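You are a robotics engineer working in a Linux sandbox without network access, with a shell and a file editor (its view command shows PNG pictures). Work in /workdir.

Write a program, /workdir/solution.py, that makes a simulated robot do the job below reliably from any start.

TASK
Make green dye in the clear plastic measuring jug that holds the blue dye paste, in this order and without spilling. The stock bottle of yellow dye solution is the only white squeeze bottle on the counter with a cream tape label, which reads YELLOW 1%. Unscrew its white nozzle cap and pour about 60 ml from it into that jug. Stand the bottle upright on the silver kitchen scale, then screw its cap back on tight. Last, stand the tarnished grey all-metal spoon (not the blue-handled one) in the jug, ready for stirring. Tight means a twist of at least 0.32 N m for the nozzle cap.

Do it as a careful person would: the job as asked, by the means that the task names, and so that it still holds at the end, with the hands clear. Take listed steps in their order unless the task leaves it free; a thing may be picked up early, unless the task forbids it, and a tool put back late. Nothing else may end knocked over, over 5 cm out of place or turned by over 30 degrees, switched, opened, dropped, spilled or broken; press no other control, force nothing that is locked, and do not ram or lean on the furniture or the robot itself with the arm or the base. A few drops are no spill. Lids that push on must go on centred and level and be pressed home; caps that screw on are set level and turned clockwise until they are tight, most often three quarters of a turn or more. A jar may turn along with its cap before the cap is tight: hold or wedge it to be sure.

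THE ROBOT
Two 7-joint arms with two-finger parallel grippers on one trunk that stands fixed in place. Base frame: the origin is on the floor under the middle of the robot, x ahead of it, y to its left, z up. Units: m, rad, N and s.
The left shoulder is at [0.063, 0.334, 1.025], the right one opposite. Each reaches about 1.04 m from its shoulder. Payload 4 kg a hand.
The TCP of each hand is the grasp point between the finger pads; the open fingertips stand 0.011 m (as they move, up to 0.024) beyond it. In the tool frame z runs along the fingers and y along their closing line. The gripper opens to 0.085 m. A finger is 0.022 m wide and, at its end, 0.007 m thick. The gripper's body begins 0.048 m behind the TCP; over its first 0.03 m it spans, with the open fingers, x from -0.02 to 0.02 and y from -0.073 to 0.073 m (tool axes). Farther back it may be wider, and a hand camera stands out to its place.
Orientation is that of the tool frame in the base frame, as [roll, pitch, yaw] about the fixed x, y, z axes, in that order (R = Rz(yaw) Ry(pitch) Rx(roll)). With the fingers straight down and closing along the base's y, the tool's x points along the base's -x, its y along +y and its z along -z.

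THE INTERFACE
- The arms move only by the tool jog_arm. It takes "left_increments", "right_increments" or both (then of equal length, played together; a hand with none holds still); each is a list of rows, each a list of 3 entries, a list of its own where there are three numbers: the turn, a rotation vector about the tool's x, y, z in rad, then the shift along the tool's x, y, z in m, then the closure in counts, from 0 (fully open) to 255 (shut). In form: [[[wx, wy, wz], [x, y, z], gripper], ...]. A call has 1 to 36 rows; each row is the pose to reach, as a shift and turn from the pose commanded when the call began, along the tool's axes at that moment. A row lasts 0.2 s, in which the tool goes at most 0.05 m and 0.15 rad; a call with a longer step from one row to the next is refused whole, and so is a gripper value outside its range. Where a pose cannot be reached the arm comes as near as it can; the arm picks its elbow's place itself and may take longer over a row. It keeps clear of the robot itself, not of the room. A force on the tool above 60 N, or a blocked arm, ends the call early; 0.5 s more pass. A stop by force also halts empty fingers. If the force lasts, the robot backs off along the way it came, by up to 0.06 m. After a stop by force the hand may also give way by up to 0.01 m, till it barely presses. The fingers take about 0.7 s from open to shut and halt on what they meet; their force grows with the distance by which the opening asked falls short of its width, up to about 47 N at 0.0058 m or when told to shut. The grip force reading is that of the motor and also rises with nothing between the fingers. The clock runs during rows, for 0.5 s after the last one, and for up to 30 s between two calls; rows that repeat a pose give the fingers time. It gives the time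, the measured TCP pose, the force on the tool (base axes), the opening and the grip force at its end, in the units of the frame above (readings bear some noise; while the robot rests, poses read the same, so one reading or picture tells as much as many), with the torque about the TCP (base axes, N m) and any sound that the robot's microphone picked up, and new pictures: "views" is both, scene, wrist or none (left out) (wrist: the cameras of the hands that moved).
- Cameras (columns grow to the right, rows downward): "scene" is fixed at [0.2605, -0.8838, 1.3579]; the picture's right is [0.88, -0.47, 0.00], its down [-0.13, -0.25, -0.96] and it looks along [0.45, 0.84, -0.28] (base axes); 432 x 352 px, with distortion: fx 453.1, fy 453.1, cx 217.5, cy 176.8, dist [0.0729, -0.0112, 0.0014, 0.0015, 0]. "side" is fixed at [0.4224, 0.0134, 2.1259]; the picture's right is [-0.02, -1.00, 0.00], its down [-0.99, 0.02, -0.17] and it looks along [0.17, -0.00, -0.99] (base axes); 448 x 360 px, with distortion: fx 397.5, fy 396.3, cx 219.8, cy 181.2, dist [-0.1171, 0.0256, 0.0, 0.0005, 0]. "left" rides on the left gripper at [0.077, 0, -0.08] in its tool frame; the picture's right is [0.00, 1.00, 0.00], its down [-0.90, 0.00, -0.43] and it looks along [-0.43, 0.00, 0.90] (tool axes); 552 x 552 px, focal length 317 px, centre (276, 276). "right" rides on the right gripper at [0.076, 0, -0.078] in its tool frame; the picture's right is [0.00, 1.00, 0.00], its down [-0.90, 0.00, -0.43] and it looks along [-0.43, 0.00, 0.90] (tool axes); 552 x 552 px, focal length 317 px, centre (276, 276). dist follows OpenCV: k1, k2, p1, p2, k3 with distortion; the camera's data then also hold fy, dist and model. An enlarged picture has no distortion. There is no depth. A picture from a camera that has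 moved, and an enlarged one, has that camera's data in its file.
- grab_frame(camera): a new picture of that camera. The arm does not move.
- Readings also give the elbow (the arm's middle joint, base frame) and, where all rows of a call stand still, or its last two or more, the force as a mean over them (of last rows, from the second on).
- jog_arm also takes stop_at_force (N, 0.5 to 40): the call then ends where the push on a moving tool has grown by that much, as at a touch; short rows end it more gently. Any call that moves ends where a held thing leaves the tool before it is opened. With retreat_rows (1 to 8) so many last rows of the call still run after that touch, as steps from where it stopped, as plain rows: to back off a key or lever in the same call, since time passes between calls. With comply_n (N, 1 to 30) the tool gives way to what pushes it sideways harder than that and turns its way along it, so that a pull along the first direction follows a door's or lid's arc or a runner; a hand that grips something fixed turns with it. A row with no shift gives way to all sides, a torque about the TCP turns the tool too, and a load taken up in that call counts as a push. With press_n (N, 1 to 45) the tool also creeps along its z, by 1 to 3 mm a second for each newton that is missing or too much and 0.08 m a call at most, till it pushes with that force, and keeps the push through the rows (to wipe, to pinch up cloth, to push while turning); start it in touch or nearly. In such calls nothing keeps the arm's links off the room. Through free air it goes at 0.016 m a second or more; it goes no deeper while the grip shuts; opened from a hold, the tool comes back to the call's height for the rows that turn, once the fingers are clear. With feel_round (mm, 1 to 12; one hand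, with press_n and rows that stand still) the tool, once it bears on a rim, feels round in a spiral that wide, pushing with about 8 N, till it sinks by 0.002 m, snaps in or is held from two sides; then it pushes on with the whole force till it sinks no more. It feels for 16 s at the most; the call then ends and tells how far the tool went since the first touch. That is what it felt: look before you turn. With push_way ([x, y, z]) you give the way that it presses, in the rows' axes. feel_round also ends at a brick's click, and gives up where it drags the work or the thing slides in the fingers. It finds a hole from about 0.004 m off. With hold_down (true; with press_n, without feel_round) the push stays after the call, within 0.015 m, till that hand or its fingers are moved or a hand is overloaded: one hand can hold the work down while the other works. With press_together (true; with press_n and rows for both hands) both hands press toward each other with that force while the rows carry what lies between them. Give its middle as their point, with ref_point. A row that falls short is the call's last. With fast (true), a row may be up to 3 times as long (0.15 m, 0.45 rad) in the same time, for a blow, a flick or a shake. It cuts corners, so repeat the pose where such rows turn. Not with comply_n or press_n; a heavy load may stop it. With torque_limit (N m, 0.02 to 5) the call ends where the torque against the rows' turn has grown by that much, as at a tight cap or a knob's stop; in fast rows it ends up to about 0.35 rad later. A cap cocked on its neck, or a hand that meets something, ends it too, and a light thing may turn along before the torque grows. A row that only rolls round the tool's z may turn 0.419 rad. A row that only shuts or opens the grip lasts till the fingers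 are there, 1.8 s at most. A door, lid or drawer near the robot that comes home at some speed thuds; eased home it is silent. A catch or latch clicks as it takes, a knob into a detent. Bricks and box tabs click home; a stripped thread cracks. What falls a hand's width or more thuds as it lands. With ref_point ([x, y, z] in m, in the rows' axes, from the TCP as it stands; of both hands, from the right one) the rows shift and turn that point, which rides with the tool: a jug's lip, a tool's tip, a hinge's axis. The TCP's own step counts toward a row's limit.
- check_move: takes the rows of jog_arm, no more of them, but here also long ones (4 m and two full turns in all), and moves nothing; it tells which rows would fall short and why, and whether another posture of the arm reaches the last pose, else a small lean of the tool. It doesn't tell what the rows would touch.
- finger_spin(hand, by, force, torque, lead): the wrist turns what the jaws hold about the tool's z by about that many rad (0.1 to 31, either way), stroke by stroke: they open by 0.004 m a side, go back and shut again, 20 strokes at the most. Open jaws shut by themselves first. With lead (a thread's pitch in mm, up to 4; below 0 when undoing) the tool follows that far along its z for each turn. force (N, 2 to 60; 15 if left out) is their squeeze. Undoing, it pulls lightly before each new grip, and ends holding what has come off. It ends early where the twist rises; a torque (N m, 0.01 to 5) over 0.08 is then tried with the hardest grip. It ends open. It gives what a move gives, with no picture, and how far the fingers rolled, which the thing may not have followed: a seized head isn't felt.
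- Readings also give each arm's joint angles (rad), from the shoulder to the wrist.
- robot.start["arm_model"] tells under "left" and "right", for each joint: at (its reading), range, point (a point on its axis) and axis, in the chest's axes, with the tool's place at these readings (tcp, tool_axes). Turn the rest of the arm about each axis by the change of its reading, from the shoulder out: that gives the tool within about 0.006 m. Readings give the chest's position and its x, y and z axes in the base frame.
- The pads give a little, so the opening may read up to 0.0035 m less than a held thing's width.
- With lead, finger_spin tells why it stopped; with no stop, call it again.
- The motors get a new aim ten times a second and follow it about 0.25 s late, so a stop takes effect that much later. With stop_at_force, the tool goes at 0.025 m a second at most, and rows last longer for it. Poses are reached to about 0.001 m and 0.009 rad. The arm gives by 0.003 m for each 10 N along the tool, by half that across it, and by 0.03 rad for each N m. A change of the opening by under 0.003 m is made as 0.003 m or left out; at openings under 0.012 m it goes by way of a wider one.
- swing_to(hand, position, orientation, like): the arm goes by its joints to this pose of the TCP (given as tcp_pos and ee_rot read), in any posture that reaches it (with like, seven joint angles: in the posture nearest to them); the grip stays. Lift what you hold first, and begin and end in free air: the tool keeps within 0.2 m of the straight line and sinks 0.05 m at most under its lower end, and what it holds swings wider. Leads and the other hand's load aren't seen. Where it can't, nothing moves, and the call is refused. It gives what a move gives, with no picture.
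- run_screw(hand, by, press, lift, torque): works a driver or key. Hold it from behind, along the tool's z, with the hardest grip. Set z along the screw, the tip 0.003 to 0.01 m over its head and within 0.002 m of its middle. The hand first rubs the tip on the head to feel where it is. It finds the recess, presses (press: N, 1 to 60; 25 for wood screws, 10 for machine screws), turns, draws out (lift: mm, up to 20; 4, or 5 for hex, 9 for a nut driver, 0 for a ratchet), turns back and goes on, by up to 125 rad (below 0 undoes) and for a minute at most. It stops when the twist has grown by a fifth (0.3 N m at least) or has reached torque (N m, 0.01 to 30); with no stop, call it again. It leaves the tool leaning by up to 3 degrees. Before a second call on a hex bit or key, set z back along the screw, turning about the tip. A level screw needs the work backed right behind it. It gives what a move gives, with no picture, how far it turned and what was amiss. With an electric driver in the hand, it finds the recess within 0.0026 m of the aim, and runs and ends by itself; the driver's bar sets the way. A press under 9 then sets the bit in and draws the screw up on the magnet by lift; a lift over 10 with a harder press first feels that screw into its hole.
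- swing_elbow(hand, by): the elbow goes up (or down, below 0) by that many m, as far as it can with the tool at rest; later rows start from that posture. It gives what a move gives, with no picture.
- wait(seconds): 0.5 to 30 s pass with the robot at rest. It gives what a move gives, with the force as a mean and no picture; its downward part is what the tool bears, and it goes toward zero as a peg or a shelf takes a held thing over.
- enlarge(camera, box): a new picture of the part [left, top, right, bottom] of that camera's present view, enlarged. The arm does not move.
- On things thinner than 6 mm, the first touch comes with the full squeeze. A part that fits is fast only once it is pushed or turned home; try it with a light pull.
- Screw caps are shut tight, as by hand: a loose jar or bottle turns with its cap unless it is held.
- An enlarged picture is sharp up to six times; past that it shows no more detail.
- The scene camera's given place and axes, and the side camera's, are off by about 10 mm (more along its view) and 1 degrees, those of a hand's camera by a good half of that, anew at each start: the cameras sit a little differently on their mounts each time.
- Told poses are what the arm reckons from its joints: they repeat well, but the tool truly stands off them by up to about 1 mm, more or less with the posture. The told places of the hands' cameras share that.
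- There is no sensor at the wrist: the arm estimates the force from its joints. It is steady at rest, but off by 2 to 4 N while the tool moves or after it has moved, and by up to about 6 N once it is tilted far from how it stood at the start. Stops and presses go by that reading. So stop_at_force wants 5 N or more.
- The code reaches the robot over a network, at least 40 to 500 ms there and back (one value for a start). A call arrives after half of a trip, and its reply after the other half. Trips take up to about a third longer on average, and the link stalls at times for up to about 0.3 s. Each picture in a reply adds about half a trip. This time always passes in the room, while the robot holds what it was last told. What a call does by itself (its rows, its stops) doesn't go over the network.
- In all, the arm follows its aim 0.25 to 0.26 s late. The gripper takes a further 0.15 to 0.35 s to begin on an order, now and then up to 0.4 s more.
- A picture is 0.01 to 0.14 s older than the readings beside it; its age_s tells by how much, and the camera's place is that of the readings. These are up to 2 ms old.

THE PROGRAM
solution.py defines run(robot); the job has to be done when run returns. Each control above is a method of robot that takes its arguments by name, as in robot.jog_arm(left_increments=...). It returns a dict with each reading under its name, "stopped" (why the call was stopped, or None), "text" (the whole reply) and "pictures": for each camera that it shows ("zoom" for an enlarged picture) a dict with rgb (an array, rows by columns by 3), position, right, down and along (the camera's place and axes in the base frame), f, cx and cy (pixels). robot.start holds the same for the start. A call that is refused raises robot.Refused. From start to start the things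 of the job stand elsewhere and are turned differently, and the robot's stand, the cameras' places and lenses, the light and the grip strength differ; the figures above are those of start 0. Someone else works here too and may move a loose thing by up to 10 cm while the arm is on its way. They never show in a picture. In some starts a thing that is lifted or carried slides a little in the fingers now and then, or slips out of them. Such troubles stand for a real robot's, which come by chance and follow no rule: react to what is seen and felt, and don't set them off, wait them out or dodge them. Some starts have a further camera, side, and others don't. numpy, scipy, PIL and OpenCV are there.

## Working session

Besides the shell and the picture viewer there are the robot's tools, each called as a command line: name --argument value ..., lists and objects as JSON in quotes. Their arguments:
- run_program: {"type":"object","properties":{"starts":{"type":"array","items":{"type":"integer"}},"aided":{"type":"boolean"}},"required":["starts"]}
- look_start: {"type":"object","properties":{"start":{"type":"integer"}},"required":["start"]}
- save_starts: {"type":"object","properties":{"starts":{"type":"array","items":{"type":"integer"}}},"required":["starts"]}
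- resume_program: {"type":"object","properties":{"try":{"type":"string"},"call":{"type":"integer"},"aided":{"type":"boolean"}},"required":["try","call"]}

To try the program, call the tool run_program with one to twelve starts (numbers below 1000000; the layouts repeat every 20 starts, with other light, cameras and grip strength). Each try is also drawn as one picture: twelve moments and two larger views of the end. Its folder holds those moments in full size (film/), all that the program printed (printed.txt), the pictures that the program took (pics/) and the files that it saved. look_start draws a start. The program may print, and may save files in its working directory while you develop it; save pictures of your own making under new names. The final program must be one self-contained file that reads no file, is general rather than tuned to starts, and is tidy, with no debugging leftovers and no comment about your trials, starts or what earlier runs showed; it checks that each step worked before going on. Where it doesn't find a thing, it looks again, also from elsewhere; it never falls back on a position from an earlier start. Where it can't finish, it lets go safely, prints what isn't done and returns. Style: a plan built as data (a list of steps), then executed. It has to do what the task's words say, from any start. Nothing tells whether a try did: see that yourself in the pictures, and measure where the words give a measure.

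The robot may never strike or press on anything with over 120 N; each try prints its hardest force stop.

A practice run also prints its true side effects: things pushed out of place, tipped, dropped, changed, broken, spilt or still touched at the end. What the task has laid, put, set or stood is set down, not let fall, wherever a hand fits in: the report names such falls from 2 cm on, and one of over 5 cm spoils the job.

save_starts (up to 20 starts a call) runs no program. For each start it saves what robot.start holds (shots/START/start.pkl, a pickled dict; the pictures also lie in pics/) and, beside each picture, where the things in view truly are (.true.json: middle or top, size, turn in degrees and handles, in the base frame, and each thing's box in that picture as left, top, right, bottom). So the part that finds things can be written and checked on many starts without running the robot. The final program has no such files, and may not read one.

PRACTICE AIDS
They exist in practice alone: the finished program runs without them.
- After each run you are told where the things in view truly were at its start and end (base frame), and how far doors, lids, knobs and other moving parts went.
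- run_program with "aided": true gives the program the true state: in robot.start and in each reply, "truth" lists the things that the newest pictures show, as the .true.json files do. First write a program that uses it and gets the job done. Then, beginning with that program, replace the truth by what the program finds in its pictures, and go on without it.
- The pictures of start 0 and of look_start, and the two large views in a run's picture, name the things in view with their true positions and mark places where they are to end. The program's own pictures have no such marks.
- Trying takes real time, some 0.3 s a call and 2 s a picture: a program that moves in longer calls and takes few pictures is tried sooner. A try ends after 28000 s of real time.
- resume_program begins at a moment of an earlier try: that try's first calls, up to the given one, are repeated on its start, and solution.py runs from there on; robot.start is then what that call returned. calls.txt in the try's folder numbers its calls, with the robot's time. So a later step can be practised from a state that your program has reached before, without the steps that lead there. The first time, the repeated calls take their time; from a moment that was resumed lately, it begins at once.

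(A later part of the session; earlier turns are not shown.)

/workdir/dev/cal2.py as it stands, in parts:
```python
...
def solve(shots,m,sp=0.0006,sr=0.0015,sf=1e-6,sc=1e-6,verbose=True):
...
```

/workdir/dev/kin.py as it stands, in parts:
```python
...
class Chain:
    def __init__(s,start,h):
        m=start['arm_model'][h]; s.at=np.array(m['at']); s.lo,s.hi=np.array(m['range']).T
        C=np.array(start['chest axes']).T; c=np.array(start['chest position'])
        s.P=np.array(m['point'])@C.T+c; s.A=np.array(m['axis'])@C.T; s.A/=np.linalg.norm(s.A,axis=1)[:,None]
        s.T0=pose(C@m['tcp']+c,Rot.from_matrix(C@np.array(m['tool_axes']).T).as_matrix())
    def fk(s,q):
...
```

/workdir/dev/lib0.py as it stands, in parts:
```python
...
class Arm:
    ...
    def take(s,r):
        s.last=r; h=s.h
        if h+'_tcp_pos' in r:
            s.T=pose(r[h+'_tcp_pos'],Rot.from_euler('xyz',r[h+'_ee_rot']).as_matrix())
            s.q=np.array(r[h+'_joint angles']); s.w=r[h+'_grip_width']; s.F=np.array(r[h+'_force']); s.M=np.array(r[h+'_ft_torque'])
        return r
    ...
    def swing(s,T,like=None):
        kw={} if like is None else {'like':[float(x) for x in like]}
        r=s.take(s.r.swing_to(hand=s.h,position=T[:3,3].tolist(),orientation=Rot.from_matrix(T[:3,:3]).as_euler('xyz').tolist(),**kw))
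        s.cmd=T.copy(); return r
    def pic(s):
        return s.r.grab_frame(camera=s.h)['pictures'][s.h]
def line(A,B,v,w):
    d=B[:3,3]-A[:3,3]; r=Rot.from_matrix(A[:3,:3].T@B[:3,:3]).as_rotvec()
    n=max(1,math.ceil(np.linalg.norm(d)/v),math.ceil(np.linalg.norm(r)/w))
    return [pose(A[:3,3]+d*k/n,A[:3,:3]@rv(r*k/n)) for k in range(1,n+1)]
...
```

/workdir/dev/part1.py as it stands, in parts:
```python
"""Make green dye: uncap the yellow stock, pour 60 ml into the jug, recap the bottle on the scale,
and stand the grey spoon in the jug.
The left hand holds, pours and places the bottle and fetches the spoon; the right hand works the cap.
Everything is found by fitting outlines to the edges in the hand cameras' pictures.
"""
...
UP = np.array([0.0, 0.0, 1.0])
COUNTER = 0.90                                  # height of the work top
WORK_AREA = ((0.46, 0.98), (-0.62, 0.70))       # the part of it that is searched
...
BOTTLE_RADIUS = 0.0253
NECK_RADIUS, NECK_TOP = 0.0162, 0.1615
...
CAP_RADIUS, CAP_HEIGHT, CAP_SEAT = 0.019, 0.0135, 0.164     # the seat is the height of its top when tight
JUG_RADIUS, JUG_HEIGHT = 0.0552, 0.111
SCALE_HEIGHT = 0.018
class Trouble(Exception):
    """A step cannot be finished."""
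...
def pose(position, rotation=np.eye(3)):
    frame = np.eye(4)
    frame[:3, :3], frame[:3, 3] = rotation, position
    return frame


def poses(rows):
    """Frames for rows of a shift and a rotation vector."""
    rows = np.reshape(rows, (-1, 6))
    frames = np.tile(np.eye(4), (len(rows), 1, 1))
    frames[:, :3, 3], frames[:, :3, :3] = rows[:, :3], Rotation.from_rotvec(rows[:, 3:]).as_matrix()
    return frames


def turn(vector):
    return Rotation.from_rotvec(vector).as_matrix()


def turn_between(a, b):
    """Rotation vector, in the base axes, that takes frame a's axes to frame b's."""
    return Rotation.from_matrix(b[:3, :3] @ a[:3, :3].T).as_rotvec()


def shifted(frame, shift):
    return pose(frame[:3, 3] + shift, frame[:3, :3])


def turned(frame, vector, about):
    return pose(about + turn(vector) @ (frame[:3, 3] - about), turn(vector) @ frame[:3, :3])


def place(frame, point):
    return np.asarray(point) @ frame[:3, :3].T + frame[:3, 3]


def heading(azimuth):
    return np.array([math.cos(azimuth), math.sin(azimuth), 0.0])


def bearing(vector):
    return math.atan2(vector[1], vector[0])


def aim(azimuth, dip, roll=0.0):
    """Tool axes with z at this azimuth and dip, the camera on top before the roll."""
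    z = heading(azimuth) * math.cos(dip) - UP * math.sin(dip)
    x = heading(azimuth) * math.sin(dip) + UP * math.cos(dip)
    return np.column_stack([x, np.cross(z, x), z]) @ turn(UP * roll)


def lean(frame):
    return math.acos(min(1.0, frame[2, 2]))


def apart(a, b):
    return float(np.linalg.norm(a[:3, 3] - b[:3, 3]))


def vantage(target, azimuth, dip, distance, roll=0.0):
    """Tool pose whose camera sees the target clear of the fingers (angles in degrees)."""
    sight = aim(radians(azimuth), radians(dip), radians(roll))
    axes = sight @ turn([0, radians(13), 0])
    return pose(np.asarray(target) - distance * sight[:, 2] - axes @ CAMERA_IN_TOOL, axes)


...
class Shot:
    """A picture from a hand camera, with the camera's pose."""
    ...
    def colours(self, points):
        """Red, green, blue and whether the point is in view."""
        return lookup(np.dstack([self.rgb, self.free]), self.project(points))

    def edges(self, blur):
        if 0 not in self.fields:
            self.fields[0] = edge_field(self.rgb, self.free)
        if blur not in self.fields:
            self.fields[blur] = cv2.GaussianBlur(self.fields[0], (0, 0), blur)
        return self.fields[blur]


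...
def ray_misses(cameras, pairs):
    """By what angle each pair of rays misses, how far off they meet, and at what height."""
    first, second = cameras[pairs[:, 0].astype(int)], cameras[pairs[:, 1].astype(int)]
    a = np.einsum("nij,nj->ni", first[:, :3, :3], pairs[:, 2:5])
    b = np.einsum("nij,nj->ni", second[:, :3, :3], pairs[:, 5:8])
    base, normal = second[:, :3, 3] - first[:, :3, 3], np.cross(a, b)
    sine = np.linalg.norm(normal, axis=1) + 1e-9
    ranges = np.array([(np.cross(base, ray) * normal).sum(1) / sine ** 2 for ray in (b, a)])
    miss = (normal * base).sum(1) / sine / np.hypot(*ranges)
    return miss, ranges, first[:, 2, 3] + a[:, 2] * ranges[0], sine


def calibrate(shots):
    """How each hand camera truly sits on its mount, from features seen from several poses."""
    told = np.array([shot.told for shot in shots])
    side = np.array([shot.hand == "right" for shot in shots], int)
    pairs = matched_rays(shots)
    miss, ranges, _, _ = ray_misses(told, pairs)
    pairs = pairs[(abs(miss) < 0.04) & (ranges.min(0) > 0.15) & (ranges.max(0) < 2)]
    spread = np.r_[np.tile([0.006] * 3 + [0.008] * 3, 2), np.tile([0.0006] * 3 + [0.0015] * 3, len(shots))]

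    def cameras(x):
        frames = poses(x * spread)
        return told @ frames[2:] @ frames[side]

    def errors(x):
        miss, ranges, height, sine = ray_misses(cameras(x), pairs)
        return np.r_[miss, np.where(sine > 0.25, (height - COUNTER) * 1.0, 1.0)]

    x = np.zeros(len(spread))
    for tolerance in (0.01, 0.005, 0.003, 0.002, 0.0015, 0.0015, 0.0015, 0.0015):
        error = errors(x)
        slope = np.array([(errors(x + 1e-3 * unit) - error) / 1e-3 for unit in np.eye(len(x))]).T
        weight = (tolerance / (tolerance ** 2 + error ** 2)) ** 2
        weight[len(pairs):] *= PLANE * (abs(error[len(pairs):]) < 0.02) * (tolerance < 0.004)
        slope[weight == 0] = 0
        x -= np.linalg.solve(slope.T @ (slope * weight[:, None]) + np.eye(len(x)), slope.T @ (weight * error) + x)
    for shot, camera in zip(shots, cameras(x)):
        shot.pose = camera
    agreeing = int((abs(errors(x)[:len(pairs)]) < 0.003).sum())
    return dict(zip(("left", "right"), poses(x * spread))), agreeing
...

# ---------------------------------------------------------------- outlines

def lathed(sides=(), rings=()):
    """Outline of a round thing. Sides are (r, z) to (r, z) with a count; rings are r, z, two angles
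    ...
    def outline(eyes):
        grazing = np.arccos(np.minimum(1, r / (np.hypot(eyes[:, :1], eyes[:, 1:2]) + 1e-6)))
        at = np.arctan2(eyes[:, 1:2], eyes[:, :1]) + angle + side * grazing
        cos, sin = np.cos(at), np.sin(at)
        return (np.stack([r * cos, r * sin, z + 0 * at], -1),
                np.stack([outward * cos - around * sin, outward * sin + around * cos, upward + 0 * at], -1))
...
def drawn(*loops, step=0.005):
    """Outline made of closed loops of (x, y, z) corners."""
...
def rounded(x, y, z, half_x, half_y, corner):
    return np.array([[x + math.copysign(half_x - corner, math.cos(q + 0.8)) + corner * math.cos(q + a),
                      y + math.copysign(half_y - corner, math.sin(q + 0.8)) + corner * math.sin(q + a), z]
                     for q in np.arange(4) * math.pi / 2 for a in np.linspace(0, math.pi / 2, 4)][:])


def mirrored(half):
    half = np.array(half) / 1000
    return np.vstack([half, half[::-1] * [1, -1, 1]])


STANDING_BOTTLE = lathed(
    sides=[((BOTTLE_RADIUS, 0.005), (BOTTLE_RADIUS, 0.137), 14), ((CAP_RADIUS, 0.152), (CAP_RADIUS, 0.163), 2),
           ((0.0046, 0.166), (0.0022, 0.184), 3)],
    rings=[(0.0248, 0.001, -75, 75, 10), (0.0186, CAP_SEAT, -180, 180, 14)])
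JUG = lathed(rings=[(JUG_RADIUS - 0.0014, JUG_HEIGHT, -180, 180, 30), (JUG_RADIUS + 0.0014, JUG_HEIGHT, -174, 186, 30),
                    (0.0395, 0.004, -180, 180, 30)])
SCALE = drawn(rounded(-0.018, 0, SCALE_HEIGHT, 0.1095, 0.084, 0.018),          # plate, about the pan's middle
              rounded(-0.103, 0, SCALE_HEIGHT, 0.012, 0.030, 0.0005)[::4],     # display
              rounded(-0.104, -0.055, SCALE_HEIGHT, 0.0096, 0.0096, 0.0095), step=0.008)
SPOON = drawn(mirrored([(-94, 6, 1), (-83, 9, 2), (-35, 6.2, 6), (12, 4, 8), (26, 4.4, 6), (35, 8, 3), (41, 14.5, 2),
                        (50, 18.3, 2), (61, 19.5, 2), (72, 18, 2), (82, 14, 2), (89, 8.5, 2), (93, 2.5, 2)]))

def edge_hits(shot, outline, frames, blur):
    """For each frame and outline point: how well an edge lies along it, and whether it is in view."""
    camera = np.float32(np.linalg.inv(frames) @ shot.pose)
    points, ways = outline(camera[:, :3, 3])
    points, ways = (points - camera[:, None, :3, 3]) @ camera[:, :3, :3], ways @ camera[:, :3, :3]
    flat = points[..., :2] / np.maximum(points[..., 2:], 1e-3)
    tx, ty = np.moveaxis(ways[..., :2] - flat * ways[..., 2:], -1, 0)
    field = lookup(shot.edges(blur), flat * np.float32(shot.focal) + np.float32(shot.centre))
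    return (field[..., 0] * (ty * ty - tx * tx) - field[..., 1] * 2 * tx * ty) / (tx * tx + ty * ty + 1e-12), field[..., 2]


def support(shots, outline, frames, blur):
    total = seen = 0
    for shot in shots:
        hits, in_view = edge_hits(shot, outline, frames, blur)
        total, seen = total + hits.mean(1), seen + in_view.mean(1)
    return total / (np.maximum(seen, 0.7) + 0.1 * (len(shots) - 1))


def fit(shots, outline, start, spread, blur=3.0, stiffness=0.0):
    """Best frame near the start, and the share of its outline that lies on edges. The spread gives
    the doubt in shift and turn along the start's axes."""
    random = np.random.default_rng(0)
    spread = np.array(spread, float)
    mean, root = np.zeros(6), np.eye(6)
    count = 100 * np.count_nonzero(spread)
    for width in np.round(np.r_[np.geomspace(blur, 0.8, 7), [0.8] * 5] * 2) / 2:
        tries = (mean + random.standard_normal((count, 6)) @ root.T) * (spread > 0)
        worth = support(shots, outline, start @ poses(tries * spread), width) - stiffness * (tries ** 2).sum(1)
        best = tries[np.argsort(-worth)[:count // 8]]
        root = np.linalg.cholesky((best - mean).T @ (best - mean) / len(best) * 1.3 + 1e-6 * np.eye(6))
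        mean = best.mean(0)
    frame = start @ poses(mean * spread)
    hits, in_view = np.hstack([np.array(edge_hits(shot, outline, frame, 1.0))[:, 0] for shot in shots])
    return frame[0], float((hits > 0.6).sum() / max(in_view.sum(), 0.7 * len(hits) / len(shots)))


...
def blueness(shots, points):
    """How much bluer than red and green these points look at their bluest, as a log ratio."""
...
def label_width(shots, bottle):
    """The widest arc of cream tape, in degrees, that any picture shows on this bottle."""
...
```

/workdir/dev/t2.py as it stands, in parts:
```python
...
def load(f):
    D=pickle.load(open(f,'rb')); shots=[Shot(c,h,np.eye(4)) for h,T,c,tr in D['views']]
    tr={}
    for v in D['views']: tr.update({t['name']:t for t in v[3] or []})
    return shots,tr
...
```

View /workdir/m.png

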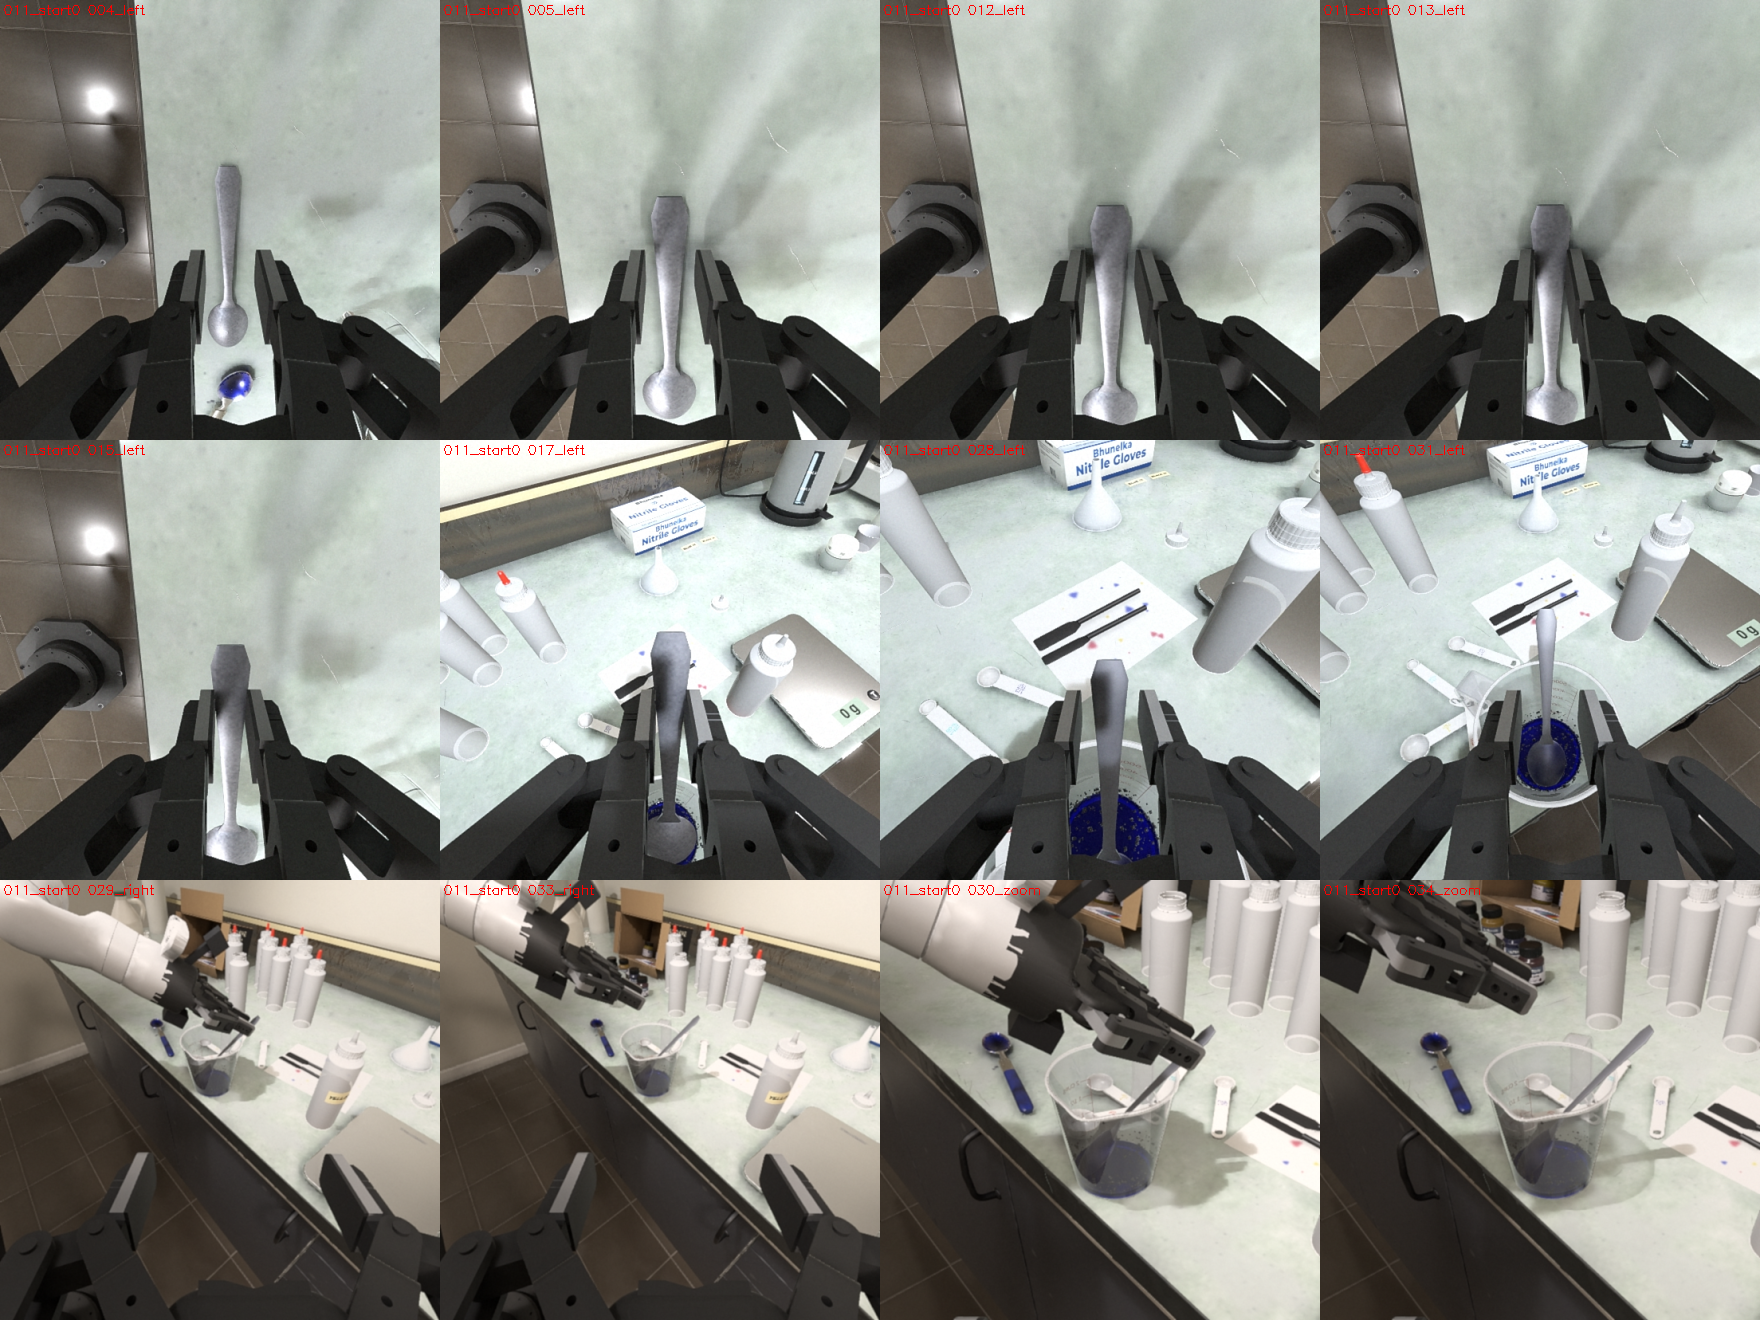

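```bash
cd /workdir/dev; python - <<'E'
s=open('part1.py').read()
s=s.replace('''    """By what angle each pair of rays misses, how far off they meet, and at what height."""''','''    """By what angle each pair of rays misses, and how far from either camera they meet."""''')
s=s.replace('''    miss = (normal * base).sum(1) / sine / np.hypot(*ranges)
    return miss, ranges, first[:, 2, 3] + a[:, 2] * ranges[0], sine
''','''    return (normal * base).sum(1) / sine / np.hypot(*ranges), ranges
''')
s=s.replace("miss, ranges, _, _ = ray_misses","miss, ranges = ray_misses")
a=s.index("    def errors(x):"); b=s.index("# ---------------------------------------------------------------- outlines")
s=s[:a]+'''    def misses(x):
        return ray_misses(cameras(x), pairs)[0]

    x = np.zeros(len(spread))
    for tolerance in (0.01, 0.005, 0.003, 0.002, 0.0015, 0.0015, 0.0015, 0.0015):
        miss = misses(x)
        slope = np.array([(misses(x + 1e-3 * unit) - miss) / 1e-3 for unit in np.eye(len(x))]).T
        weight = (tolerance / (tolerance ** 2 + miss ** 2)) ** 2
        x -= np.linalg.solve(slope.T @ (slope * weight[:, None]) + np.eye(len(x)), slope.T @ (weight * miss) + x)
    for shot, camera in zip(shots, cameras(x)):
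        shot.pose = camera
    return dict(zip(("left", "right"), poses(x * spread))), int((abs(misses(x)) < 0.003).sum())


'''+s[b:]
s=s.replace('''    frame = start @ poses(mean * spread)
    hits, in_view = np.hstack([np.array(edge_hits(shot, outline, frame, 1.0))[:, 0] for shot in shots])
    return frame[0], float((hits > 0.6).sum() / max(in_view.sum(), 0.7 * len(hits) / len(shots)))
''','''    frame = start @ poses(mean * spread)[0]
    return frame, share(shots, outline, frame)
''')
s=s.replace('''def fit(shots''','''def share(shots, outline, frame):
    """The share of the outline that lies on edges."""
    hits, in_view = np.hstack([np.array(edge_hits(shot, outline, frame[None], 1.0))[:, 0] for shot in shots])
    return float((hits > 0.6).sum() / max(in_view.sum(), 0.7 * len(hits) / len(shots)))


def fit(shots''')
s=s.replace('''    """Best frame near the start, and the share of its outline that lies on edges. The spread gives
    the doubt in shift and turn along the start's axes."""''','''    """Best frame near the start, and its share. The spread is the doubt in shift and turn along
    the start's axes; the stiffness keeps what the pictures leave open at the start."""''')
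s=s.replace("np.linspace(0, math.pi / 2, 4)][:])","np.linspace(0, math.pi / 2, 4)])")
a=s.index("JUG = lathed"); 
s=s[:a]+'''HELD_BOTTLE = lathed(
    sides=[((BOTTLE_RADIUS, 0.100), (BOTTLE_RADIUS, 0.136), 12), ((BOTTLE_RADIUS, 0.020), (BOTTLE_RADIUS, 0.060), 6),
           ((0.0245, 0.1408), (0.0175, 0.1458), 7), ((NECK_RADIUS, 0.149), (NECK_RADIUS, 0.161), 5)],
    rings=[(NECK_RADIUS, NECK_TOP, -180, 180, 10)])
CAP_FROM_SIDE = lathed(
    sides=[((CAP_RADIUS, -0.012), (CAP_RADIUS, -0.0015), 8), ((0.0046, 0.002), (0.0030, 0.013), 5)],
    rings=[(0.0184, -CAP_HEIGHT, -70, 70, 10), (0.0180, 0.0, -70, 70, 10)])
CAP_FROM_ABOVE = lathed(rings=[(0.0188, -0.002, -180, 180, 40), (0.0047, 0.0015, -180, 180, 12), (0.0022, 0.021, -180, 180, 12)])
'''+s[a:]
a=s.index("SCALE = drawn")
s=s[:a]+'''SPOUT = drawn(np.array([[0.0463, -0.030, JUG_HEIGHT], [0.066, 0, JUG_HEIGHT], [0.0463, 0.030, JUG_HEIGHT],
                        [0.0635, 0, JUG_HEIGHT]]), step=0.004)
'''+s[a:]
a=s.index("SPOON = drawn"); b=s.index("def edge_hits")
s=s[:a]+'''SPOON_SIDE = [(-94, 6, 1), (-83, 9, 2), (-35, 6.2, 6), (12, 4, 8), (26, 4.4, 6), (35, 8, 3), (41, 14.5, 2),
              (50, 18.3, 2), (61, 19.5, 2), (72, 18, 2), (82, 14, 2), (89, 8.5, 2), (93, 2.5, 2)]    # mm
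SPOON, SPOON_BOWL = drawn(mirrored(SPOON_SIDE)), drawn(mirrored(SPOON_SIDE[5:]))


'''+s[b:]
s+='''

def is_stock_bottle(shots, frame):
    return label_width(shots, frame) >= 15


def is_paste_jug(shots, frame):
    """Its bottom is far darker than the counter around it."""
    ring = np.array([heading(angle) for angle in np.arange(24) * math.pi / 12])
    for shot in shots:
        inside, outside = (shot.colours(frame[:3, 3] + radius * ring + 0.004 * UP) for radius in (0.022, 0.075))
        if inside[:, 3].min() > 0.99 and np.median(inside[:, 1]) < 0.7 * np.percentile(outside[:, 1], 75):
            return True
    return False


def is_scale(shots, frame):
    return abs(bearing(frame[:3, 0])) < math.pi / 2      # its display faces the user


def is_grey_spoon(shots, frame):
    handle = place(frame, np.linspace([-0.085, 0, 0.004], [0, 0, 0.006], 12))
    return share(shots, SPOON_BOWL, frame) > 0.4 and blueness(shots, handle) < 0.3


class Kind:
    """How one thing on the counter is found: its outline, the least share, a test and views of it."""

    def __init__(self, name, outline, search, least, test, height, views):
        self.name, self.outline, self.search, self.least, self.test = name, outline, search, least, test
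        self.height, self.views = height, views

    def among(self, shots, area, count):
        found = sorted(self.search(shots, self.outline, area, count), key=lambda pair: -pair[1])
        return next((frame for frame, part in found if part >= self.least and self.test(shots, frame)), None)

    def near(self, shots, frame):
        yaw = 0.04 if self.search is flat_things else 0.0
        frame, part = fit(shots, self.outline, frame, [0.003, 0.003, 0, 0, 0, yaw], 4.0)
        report(f"  {self.name} near {frame[:2, 3].round(4)} {part:.2f}")
        return frame if part >= self.least else None


# views are hand, azimuth, dip and distance
BOTTLE_KIND = Kind("stock bottle", STANDING_BOTTLE, round_things, 0.5, is_stock_bottle, 0.06,
                   [("left", -30, 45, 0.42), ("left", -85, 48, 0.42), ("right", 70, 48, 0.42), ("right", 10, 45, 0.42)])
JUG_KIND = Kind("jug", JUG, round_things, 0.4, is_paste_jug, 0.05,
                [("right", 55, 45, 0.42), ("right", 30, 55, 0.42), ("right", 70, 50, 0.46)])
SCALE_KIND = Kind("scale", SCALE, flat_things, 0.55, is_scale, 0.02,
                  [("right", 30, 55, 0.42), ("right", 5, 60, 0.40), ("right", 50, 55, 0.44)])
SPOON_KIND = Kind("grey spoon", SPOON, flat_things, 0.55, is_grey_spoon, 0.0,
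                  [("left", 0, 70, 0.40), ("left", -35, 68, 0.40), ("left", 35, 68, 0.40)])


def spout_turned(shots, jug):
    """The jug's frame with x toward its spout."""
    frames = pose(jug[:3, 3]) @ poses([[0, 0, 0, 0, 0, yaw] for yaw in np.radians(np.arange(0, 360, 3))])
    return frames[np.argmax(support(shots, SPOUT, frames, 1.0))]


# ---------------------------------------------------------------- the liquid

INNER_RADIUS, INNER_FLOOR = 0.0245, 0.002
POUR_LAG = radians(2.0)      # the flow dies away at this much less tilt than the shape alone gives


def liquid_level(shot, bottle):
    """Height of the liquid over the bottle's foot, from the far edge of its surface; None if unclear."""
    step = 0.00025
    heights = np.arange(0.020, 0.128, step)
    angles = bearing(bottle[:3, 3] - shot.pose[:3, 3]) + np.radians(np.arange(-48, 49, 1.5))
    arc = INNER_RADIUS * np.c_[np.cos(angles), np.sin(angles), 0 * angles]
    seen = shot.colours(place(bottle, heights[:, None] * UP)[:, None] + arc)
    light = cv2.GaussianBlur(np.float32(np.log(seen[..., :3].mean(-1) + 8)), (0, 0), sigmaX=1.5, sigmaY=2.0)
    rise = np.percentile(light[8:] - light[:-8], 35, axis=1)
    rise -= np.median(rise)
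    clear = max(5 * 1.5 * np.median(abs(rise)), 0.4 * rise.max())
    tops = [k for k in range(4, len(rise) - 4) if rise[k] >= clear and rise[k] == rise[k - 4:k + 5].max()]
    report(f"  level {[(round(heights[k + 4], 4), round(float(rise[k]), 3)) for k in tops]} noise {np.median(abs(rise)):.4f}")
    return heights[tops[0] + 4] if tops else None


def millilitres(level):
    return math.pi * INNER_RADIUS ** 2 * (level - INNER_FLOOR) * 1e6


def tilt_that_keeps(volume):
    """The tilt at which the open bottle holds just this many ml."""
    z = np.linspace(INNER_FLOOR, NECK_TOP, 320)
    radius = np.interp(z, [0.139, 0.146], [INNER_RADIUS, NECK_RADIUS - 0.001])
    tilts = np.radians(np.arange(100, 45, -0.25))
    surface = np.clip(((NECK_TOP - z) / np.tan(tilts)[:, None] - radius[-1]) / radius, -1, 1)
    areas = radius ** 2 * (np.arccos(-surface) + surface * np.sqrt(1 - surface ** 2))
    return float(np.interp(volume, areas.sum(1) * (z[1] - z[0]) * 1e6, tilts))


def report(text):
    print(text)

'''
open('part1.py','w').write(s)
E
cat > part2.py <<'E'

# ---------------------------------------------------------------- the arms

OPEN, SHUT = 0, 255
WRIST_DOWN = [0, 0.2, 0, 1.6, 0, 0.9, 0]        # postures to start the search for joint angles from
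WRIST_UP = [0.8, 0.6, 0, 1.8, -0.5, -0.8, 0.3]


class Arm:
    """One arm: its readings, the pose it was last told, and its kinematics."""

    def __init__(self, robot, hand, both):
        self.robot, self.hand, self.both = robot, hand, both
        self.mount, self.grip = np.eye(4), OPEN
        self.read(robot.start)
        self.aimed = self.at
        model = robot.start["arm_model"][hand]
        chest = pose(robot.start["chest position"], np.transpose(robot.start["chest axes"]))
        self.zero, self.limits = np.array(model["at"]), np.transpose(model["range"])
        self.points, self.axes = place(chest, model["point"]), np.array(model["axis"]) @ chest[:3, :3].T
        self.tool = chest @ pose(model["tcp"], Rotation.from_matrix(np.transpose(model["tool_axes"])).as_matrix())
        self.shoulder = self.points[1]

    def read(self, reply):
        def value(name):
            return np.array(reply[f"{self.hand}_{name}"])
        if f"{self.hand}_tcp_pos" in reply:
            self.at = pose(value("tcp_pos"), Rotation.from_euler("xyz", value("ee_rot")).as_matrix())
            self.joints, self.width = value("joint angles"), float(value("grip_width"))
            self.force, self.torque = value("force"), value("ft_torque")

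    def call(self, control, **arguments):
        reply = getattr(self.robot, control)(**arguments)
        for arm in self.both:
            arm.read(reply)
        if reply.get("stopped"):
            report(f"  {self.hand} stopped: {reply['stopped']}")
        return reply

    def posture(self, frame, seed):
        """Joint angles that reach the frame with some room to spare, or None."""
        low, high = self.limits + [[0.05, 0.05, 0.05, 0.25, 0.05, 0.05, 0.05], [-0.05] * 7]
        joints = np.clip(np.array(seed, float), low, high)
        for _ in range(80):
            moved, lines = np.eye(4), []
            for point, axis, change in zip(self.points, self.axes, joints - self.zero):
                lines.append((place(moved, point), moved[:3, :3] @ axis))
                spin = cv2.Rodrigues(axis * change)[0]
                moved = moved @ pose(point - spin @ point, spin)
            tool = moved @ self.tool
            error = np.r_[frame[:3, 3] - tool[:3, 3], 0.3 * turn_between(tool, frame)]
            if np.linalg.norm(error) < 2e-4:
                return joints
            points, axes = np.transpose(lines, (1, 0, 2))
            slope = np.c_[np.cross(axes, tool[:3, 3] - points), 0.3 * axes].T
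            for _ in range(2):
                change = slope.T @ np.linalg.solve(slope @ slope.T + 1e-4 * np.eye(6), error)
                slope[:, ((joints <= low) & (change < 0)) | ((joints >= high) & (change > 0))] = 0
            joints = np.clip(joints + change * min(1, 0.3 / (abs(change).max() + 1e-9)), low, high)
        return None

    def play(self, frames, **options):
        """Goes through the frames, a row each. Tells why it stopped, or None."""
        for first in range(0, len(frames), 36):
            part = frames[first:first + 36]
            steps = [np.linalg.inv(self.aimed) @ frame for frame in part]
            rows = [[Rotation.from_matrix(step[:3, :3]).as_rotvec().tolist(), step[:3, 3].tolist(), self.grip]
                    for step in steps]
            reply = self.call("jog_arm", **{f"{self.hand}_increments": rows}, views="none", **options)
            self.aimed = self.at if reply["stopped"] else part[-1]
            if reply["stopped"]:
                return reply["stopped"]
        return None

    def go(self, *goals, step=0.035, spin=0.13, **options):
        """Goes to each goal in a straight line."""
        frames, start = [], self.aimed
        for goal in goals:
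            shift, rotation = goal[:3, 3] - start[:3, 3], turn_between(start, goal)
            count = max(1, math.ceil(np.linalg.norm(shift) / step), math.ceil(np.linalg.norm(rotation) / spin))
            frames += [pose(start[:3, 3] + shift * k / count, turn(rotation * k / count) @ start[:3, :3])
                       for k in range(1, count + 1)]
            start = goal
        return self.play(frames, **options)

    def travel(self, *goals, **options):
        """Goes through free air, and makes sure of arriving."""
        for _ in range(3):
            stopped = self.go(*goals, **options)
            miss = apart(self.at, goals[-1]), np.linalg.norm(turn_between(self.at, goals[-1]))
            if stopped or (miss[0] < 0.003 and miss[1] < 0.02):
                return stopped
            report(f"  {self.hand} missed by {miss}")
            self.aimed, goals = self.at, goals[-1:]
        raise Trouble(f"the {self.hand} hand cannot reach {goals[-1][:3, 3].round(2)}")

    def swing(self, frame, seed=WRIST_DOWN):
        """Goes by the joints, in the posture nearest to the seed. Tells whether it got there."""
        joints = self.posture(frame, seed)
        if joints is None:
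            return False
        try:
            reply = self.call("swing_to", hand=self.hand, position=frame[:3, 3].tolist(), like=joints.tolist(),
                              orientation=Rotation.from_matrix(frame[:3, :3]).as_euler("xyz").tolist())
        except self.robot.Refused as refusal:
            report(f"  {self.hand} swing refused: {refusal}")
            return False
        self.aimed = self.at if reply["stopped"] else frame
        return not reply["stopped"]

    def reach(self, frame, seed=WRIST_DOWN):
        """Goes to a far pose in free air, by the joints if it can."""
        if not self.swing(frame, seed):
            self.travel(frame)

    def set_grip(self, grip):
        self.grip = grip
        self.play([self.aimed])

    def rest(self, seconds):
        self.call("wait", seconds=seconds)

    def look(self, hide_fingers=True):
        return Shot(self.call("grab_frame", camera=self.hand)["pictures"][self.hand], self.hand, self.mount, hide_fingers)


class Job:
    """The two arms and what is known of the things."""

    def __init__(self, robot):
        arms = []
        arms += [Arm(robot, hand, arms) for hand in ("left", "right")]
        self.left, self.right = arms
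        self.arms = {"left": self.left, "right": self.right}
        self.places = {}                # kind -> frame on the counter
        self.held_bottle = None         # frames in the holding tool's frame
        self.held_cap = None
        self.held_spoon = None
        self.seat = CAP_SEAT
        self.poured = 0.0

    def bottle(self):
        return self.left.at @ self.held_bottle

    def search(self, kind, centre, reach=0.16):
        """Looks for a thing from one place after another."""
        area = np.clip([(middle - reach, middle + reach) for middle in centre[:2]], *np.transpose(WORK_AREA)[..., None])
        shots = []
        for hand, *view in kind.views:
            if self.arms[hand].swing(vantage([*centre[:2], COUNTER + kind.height], *view)):
                shots.append(self.arms[hand].look())
                frame = kind.among(shots, area, 8)
                if frame is not None:
                    return self.note(kind, frame, shots)
        raise Trouble(f"the {kind.name} was not found")

    def note(self, kind, frame, shots):
        self.places[kind] = spout_turned(shots, frame) if kind is JUG_KIND else frame
        report(f"  {kind.name} at {frame[:2, 3].round(4)} {math.degrees(bearing(self.places[kind][:3, 0])):.0f}")
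        return self.places[kind]

    def still_there(self, kind, shot):
        """Refines a thing's place from a new picture. False if it has gone."""
        frame = kind.near([shot], self.places[kind])
        if frame is not None:
            self.places[kind] = frame
        return frame is not None

    def watch(self, kind):
        """Brings the right camera to bear on the jug or the scale and finds it anew."""
        centre = self.places[kind][:3, 3]
        self.right.reach(vantage(centre + UP * kind.height, *kind.views[0][1:]))
        self.moved(kind)

    def moved(self, kind):
        """Looks at the watched thing again; if it has been moved, finds it and says so."""
        shot, before = self.right.look(), self.places[kind]
        if not self.still_there(kind, shot):
            area = [(middle - 0.14, middle + 0.14) for middle in before[:2, 3]]
            frame = kind.among([shot], area, 4)
            if frame is None:
                self.search(kind, before[:3, 3])
            else:
                self.note(kind, frame, [shot])
        return apart(before, self.places[kind]) > 0.004


# ---------------------------------------------------------------- survey

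SURVEY = [    # hand, target, azimuth, dip, distance, roll
    ("right", (0.68, -0.22, 0.94), 72, 52, 0.43, 0),
    ("right", (0.68, -0.22, 0.94), 40, 52, 0.45, -45),
    ("left", (0.68, -0.08, 0.94), -15, 45, 0.48, 0),
    ("left", (0.68, -0.08, 0.94), -35, 72, 0.38, 0),
    ("left", (0.68, -0.10, 0.94), -85, 50, 0.45, 0),
    ("left", (0.68, -0.08, 0.94), -55, 52, 0.45, 45),
    ("left", (0.62, 0.40, 0.90), -25, 68, 0.40, 0),
    ("right", (0.68, -0.22, 0.94), -35, 65, 0.40, 0),
    ("right", (0.68, -0.22, 0.94), 0, 45, 0.48, 0),
    ("right", (0.68, -0.26, 0.94), 25, 70, 0.38, 0),
]
ZONES = {BOTTLE_KIND: (0.70, -0.16), JUG_KIND: (0.62, -0.02), SCALE_KIND: (0.70, -0.35), SPOON_KIND: (0.62, 0.40)}


def survey(job):
    shots = [job.arms[hand].look() for hand, *view in SURVEY if job.arms[hand].swing(vantage(*view))]
    mounts, agreeing = calibrate(shots)
    report(f"  {len(shots)} views, {agreeing} features, mounts {[(m[:3, 3] * 1000).round(1) for m in mounts.values()]}")
    if agreeing < 60:
        raise Trouble("the hand cameras could not be calibrated")
    for hand, mount in mounts.items():
        job.arms[hand].mount = mount
    for kind, centre in ZONES.items():
        frame = kind.among(shots, WORK_AREA, 16 if kind is BOTTLE_KIND else 6)
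        if frame is None:
            job.search(kind, centre, 0.35)
        else:
            job.note(kind, frame, shots)


# ---------------------------------------------------------------- the bottle in the left hand

GRIP_HEIGHT = 0.086
BOTTLE_IN_HAND = pose([-GRIP_HEIGHT, 0, 0.003], [[0, 0, 1], [0, -1, 0], [1, 0, 0]])     # its x runs along the fingers


def upright(foot, azimuth):
    return pose(foot, turn(UP * azimuth))


def around_bottle(foot, azimuth, back=0.0):
    return upright(foot - heading(azimuth) * back, azimuth) @ np.linalg.inv(BOTTLE_IN_HAND)


def jug_outline(jug):
    """Points round the jug's rim, spout and handle."""
    rim = [heading(angle) * (JUG_RADIUS + 0.002) for angle in np.arange(36) * math.pi / 18]
    return place(jug, rim + [[0.067, 0, 0], [-0.075, 0, 0], [-0.092, 0.01, 0], [-0.092, -0.01, 0]])


def free_azimuth(job, foot, liked):
    """The way from which the level left hand can get round a bottle here with most room."""
    jug = jug_outline(job.places[JUG_KIND])
    scale = place(job.places[SCALE_KIND], SCALE(None)[0][0]) if foot[2] < COUNTER + 0.01 else np.zeros((1, 3))

    def room(azimuth, points, behind, half_width):
        back, side = -(points - foot) @ heading(azimuth), abs((points - foot) @ heading(azimuth + math.pi / 2))
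        beside = (back > behind[0]) & (back < behind[-1])
        return np.min(side - np.interp(back, behind, half_width), where=beside, initial=0.03)

    def merit(azimuth):
        hand = room(azimuth, jug, [-0.04, -0.02, 0.01, 0.045, 0.22, 0.45], [0.035, 0.054, 0.057, 0.074, 0.074, 0.055])
        return min(hand, 0.015 + room(azimuth, scale, [0.08, 0.27], [0.02, 0.02])) - 0.01 * abs(azimuth - liked)

    for azimuth in sorted(np.radians(np.arange(-75, 46, 2.5)), key=merit, reverse=True):
        if all(job.left.posture(around_bottle(foot, azimuth, back), WRIST_UP) is not None for back in (0, 0.11)):
            report(f"  approach {math.degrees(azimuth):.1f} merit {merit(azimuth):.3f}")
            if merit(azimuth) < -0.012:
                break
            return azimuth
    raise Trouble("the left hand has no room round the bottle")


def see_held_bottle(job, doubt=1.0):
    """Measures how the bottle sits in the left hand."""
    left = job.left
    if not 0.044 < left.width < 0.056:
        raise Trouble("the bottle is not in the left hand")
    grip = pose(UP * GRIP_HEIGHT)
    for spread in (doubt, 3.0):
        shot = left.look(hide_fingers=False)
        frame, part = fit([shot], moved_by(HELD_BOTTLE, -GRIP_HEIGHT * UP), job.bottle() @ grip,
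                          np.multiply([0.0015, 0.001, 0.002, 0.008, 0.02, 0], spread), 4.0 * spread ** 0.5, 0.003)
        change = np.linalg.inv(left.at @ BOTTLE_IN_HAND @ grip) @ frame
        report(f"  held bottle {(change[:3, 3] * 1000).round(1)} {np.degrees(turn_between(np.eye(4), change)).round(1)} {part:.2f}")
        if part > 0.5:
            job.held_bottle = np.linalg.inv(left.at) @ frame @ np.linalg.inv(grip)
            return shot
    raise Trouble("the bottle cannot be made out in the left hand")


def moved_by(outline, shift):
    def shifted_outline(eyes):
        points, ways = outline(eyes - np.float32(shift))
        return points + np.float32(shift), ways
    return shifted_outline


def holding(job, bottle):
    """The left tool's pose that puts the held bottle at this frame."""
    return bottle @ np.linalg.inv(job.held_bottle)


def close_on_bottle(job):
    job.left.set_grip(SHUT)
    job.held_bottle = BOTTLE_IN_HAND
    return see_held_bottle(job)


def take_bottle(job):
    left = job.left
    for _ in range(4):
        foot = job.places[BOTTLE_KIND][:3, 3]
        azimuth = free_azimuth(job, foot, radians(-10))
        job.right.reach(vantage([0.70, -0.36, 0.94], 30, 55, 0.42))
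        left.reach(shifted(around_bottle(foot, azimuth, 0.11), UP * 0.15), WRIST_UP)
        for back in (0.11, 0.055, 0.0):
            left.travel(around_bottle(job.places[BOTTLE_KIND][:3, 3], azimuth, back), step=0.015 + back / 6)
            if back and not job.still_there(BOTTLE_KIND, left.look()):
                break
        else:
            try:
                shot = close_on_bottle(job)
                job.seat = see_cap(job, shot, CAP_SEAT)[2, 3]
                return
            except Trouble:
                job.held_bottle = None
                left.set_grip(OPEN)
        withdraw_left(job)
        job.search(BOTTLE_KIND, foot)
    raise Trouble("the bottle could not be gripped")


def withdraw_left(job):
    left = job.left
    back = shifted(left.aimed, -left.aimed[:3, 2] * 0.09)
    left.travel(back, pose([*back[:2, 3], max(back[2, 3], COUNTER + 0.26)], back[:3, :3]), step=0.025)


# ---------------------------------------------------------------- the cap in the right hand

CAP_DIP = radians(60)
CAP_IN_HAND = 0.0123        # the cap's top lies this far beyond the TCP
CAP_RELEASE = 90
LEAD = 0.0039               # rise of the cap in a turn


def around_cap(top, azimuth):
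    axes = aim(azimuth, CAP_DIP)
    return pose(top - CAP_IN_HAND * axes[:, 2], axes)


def stroke_span(job, top):
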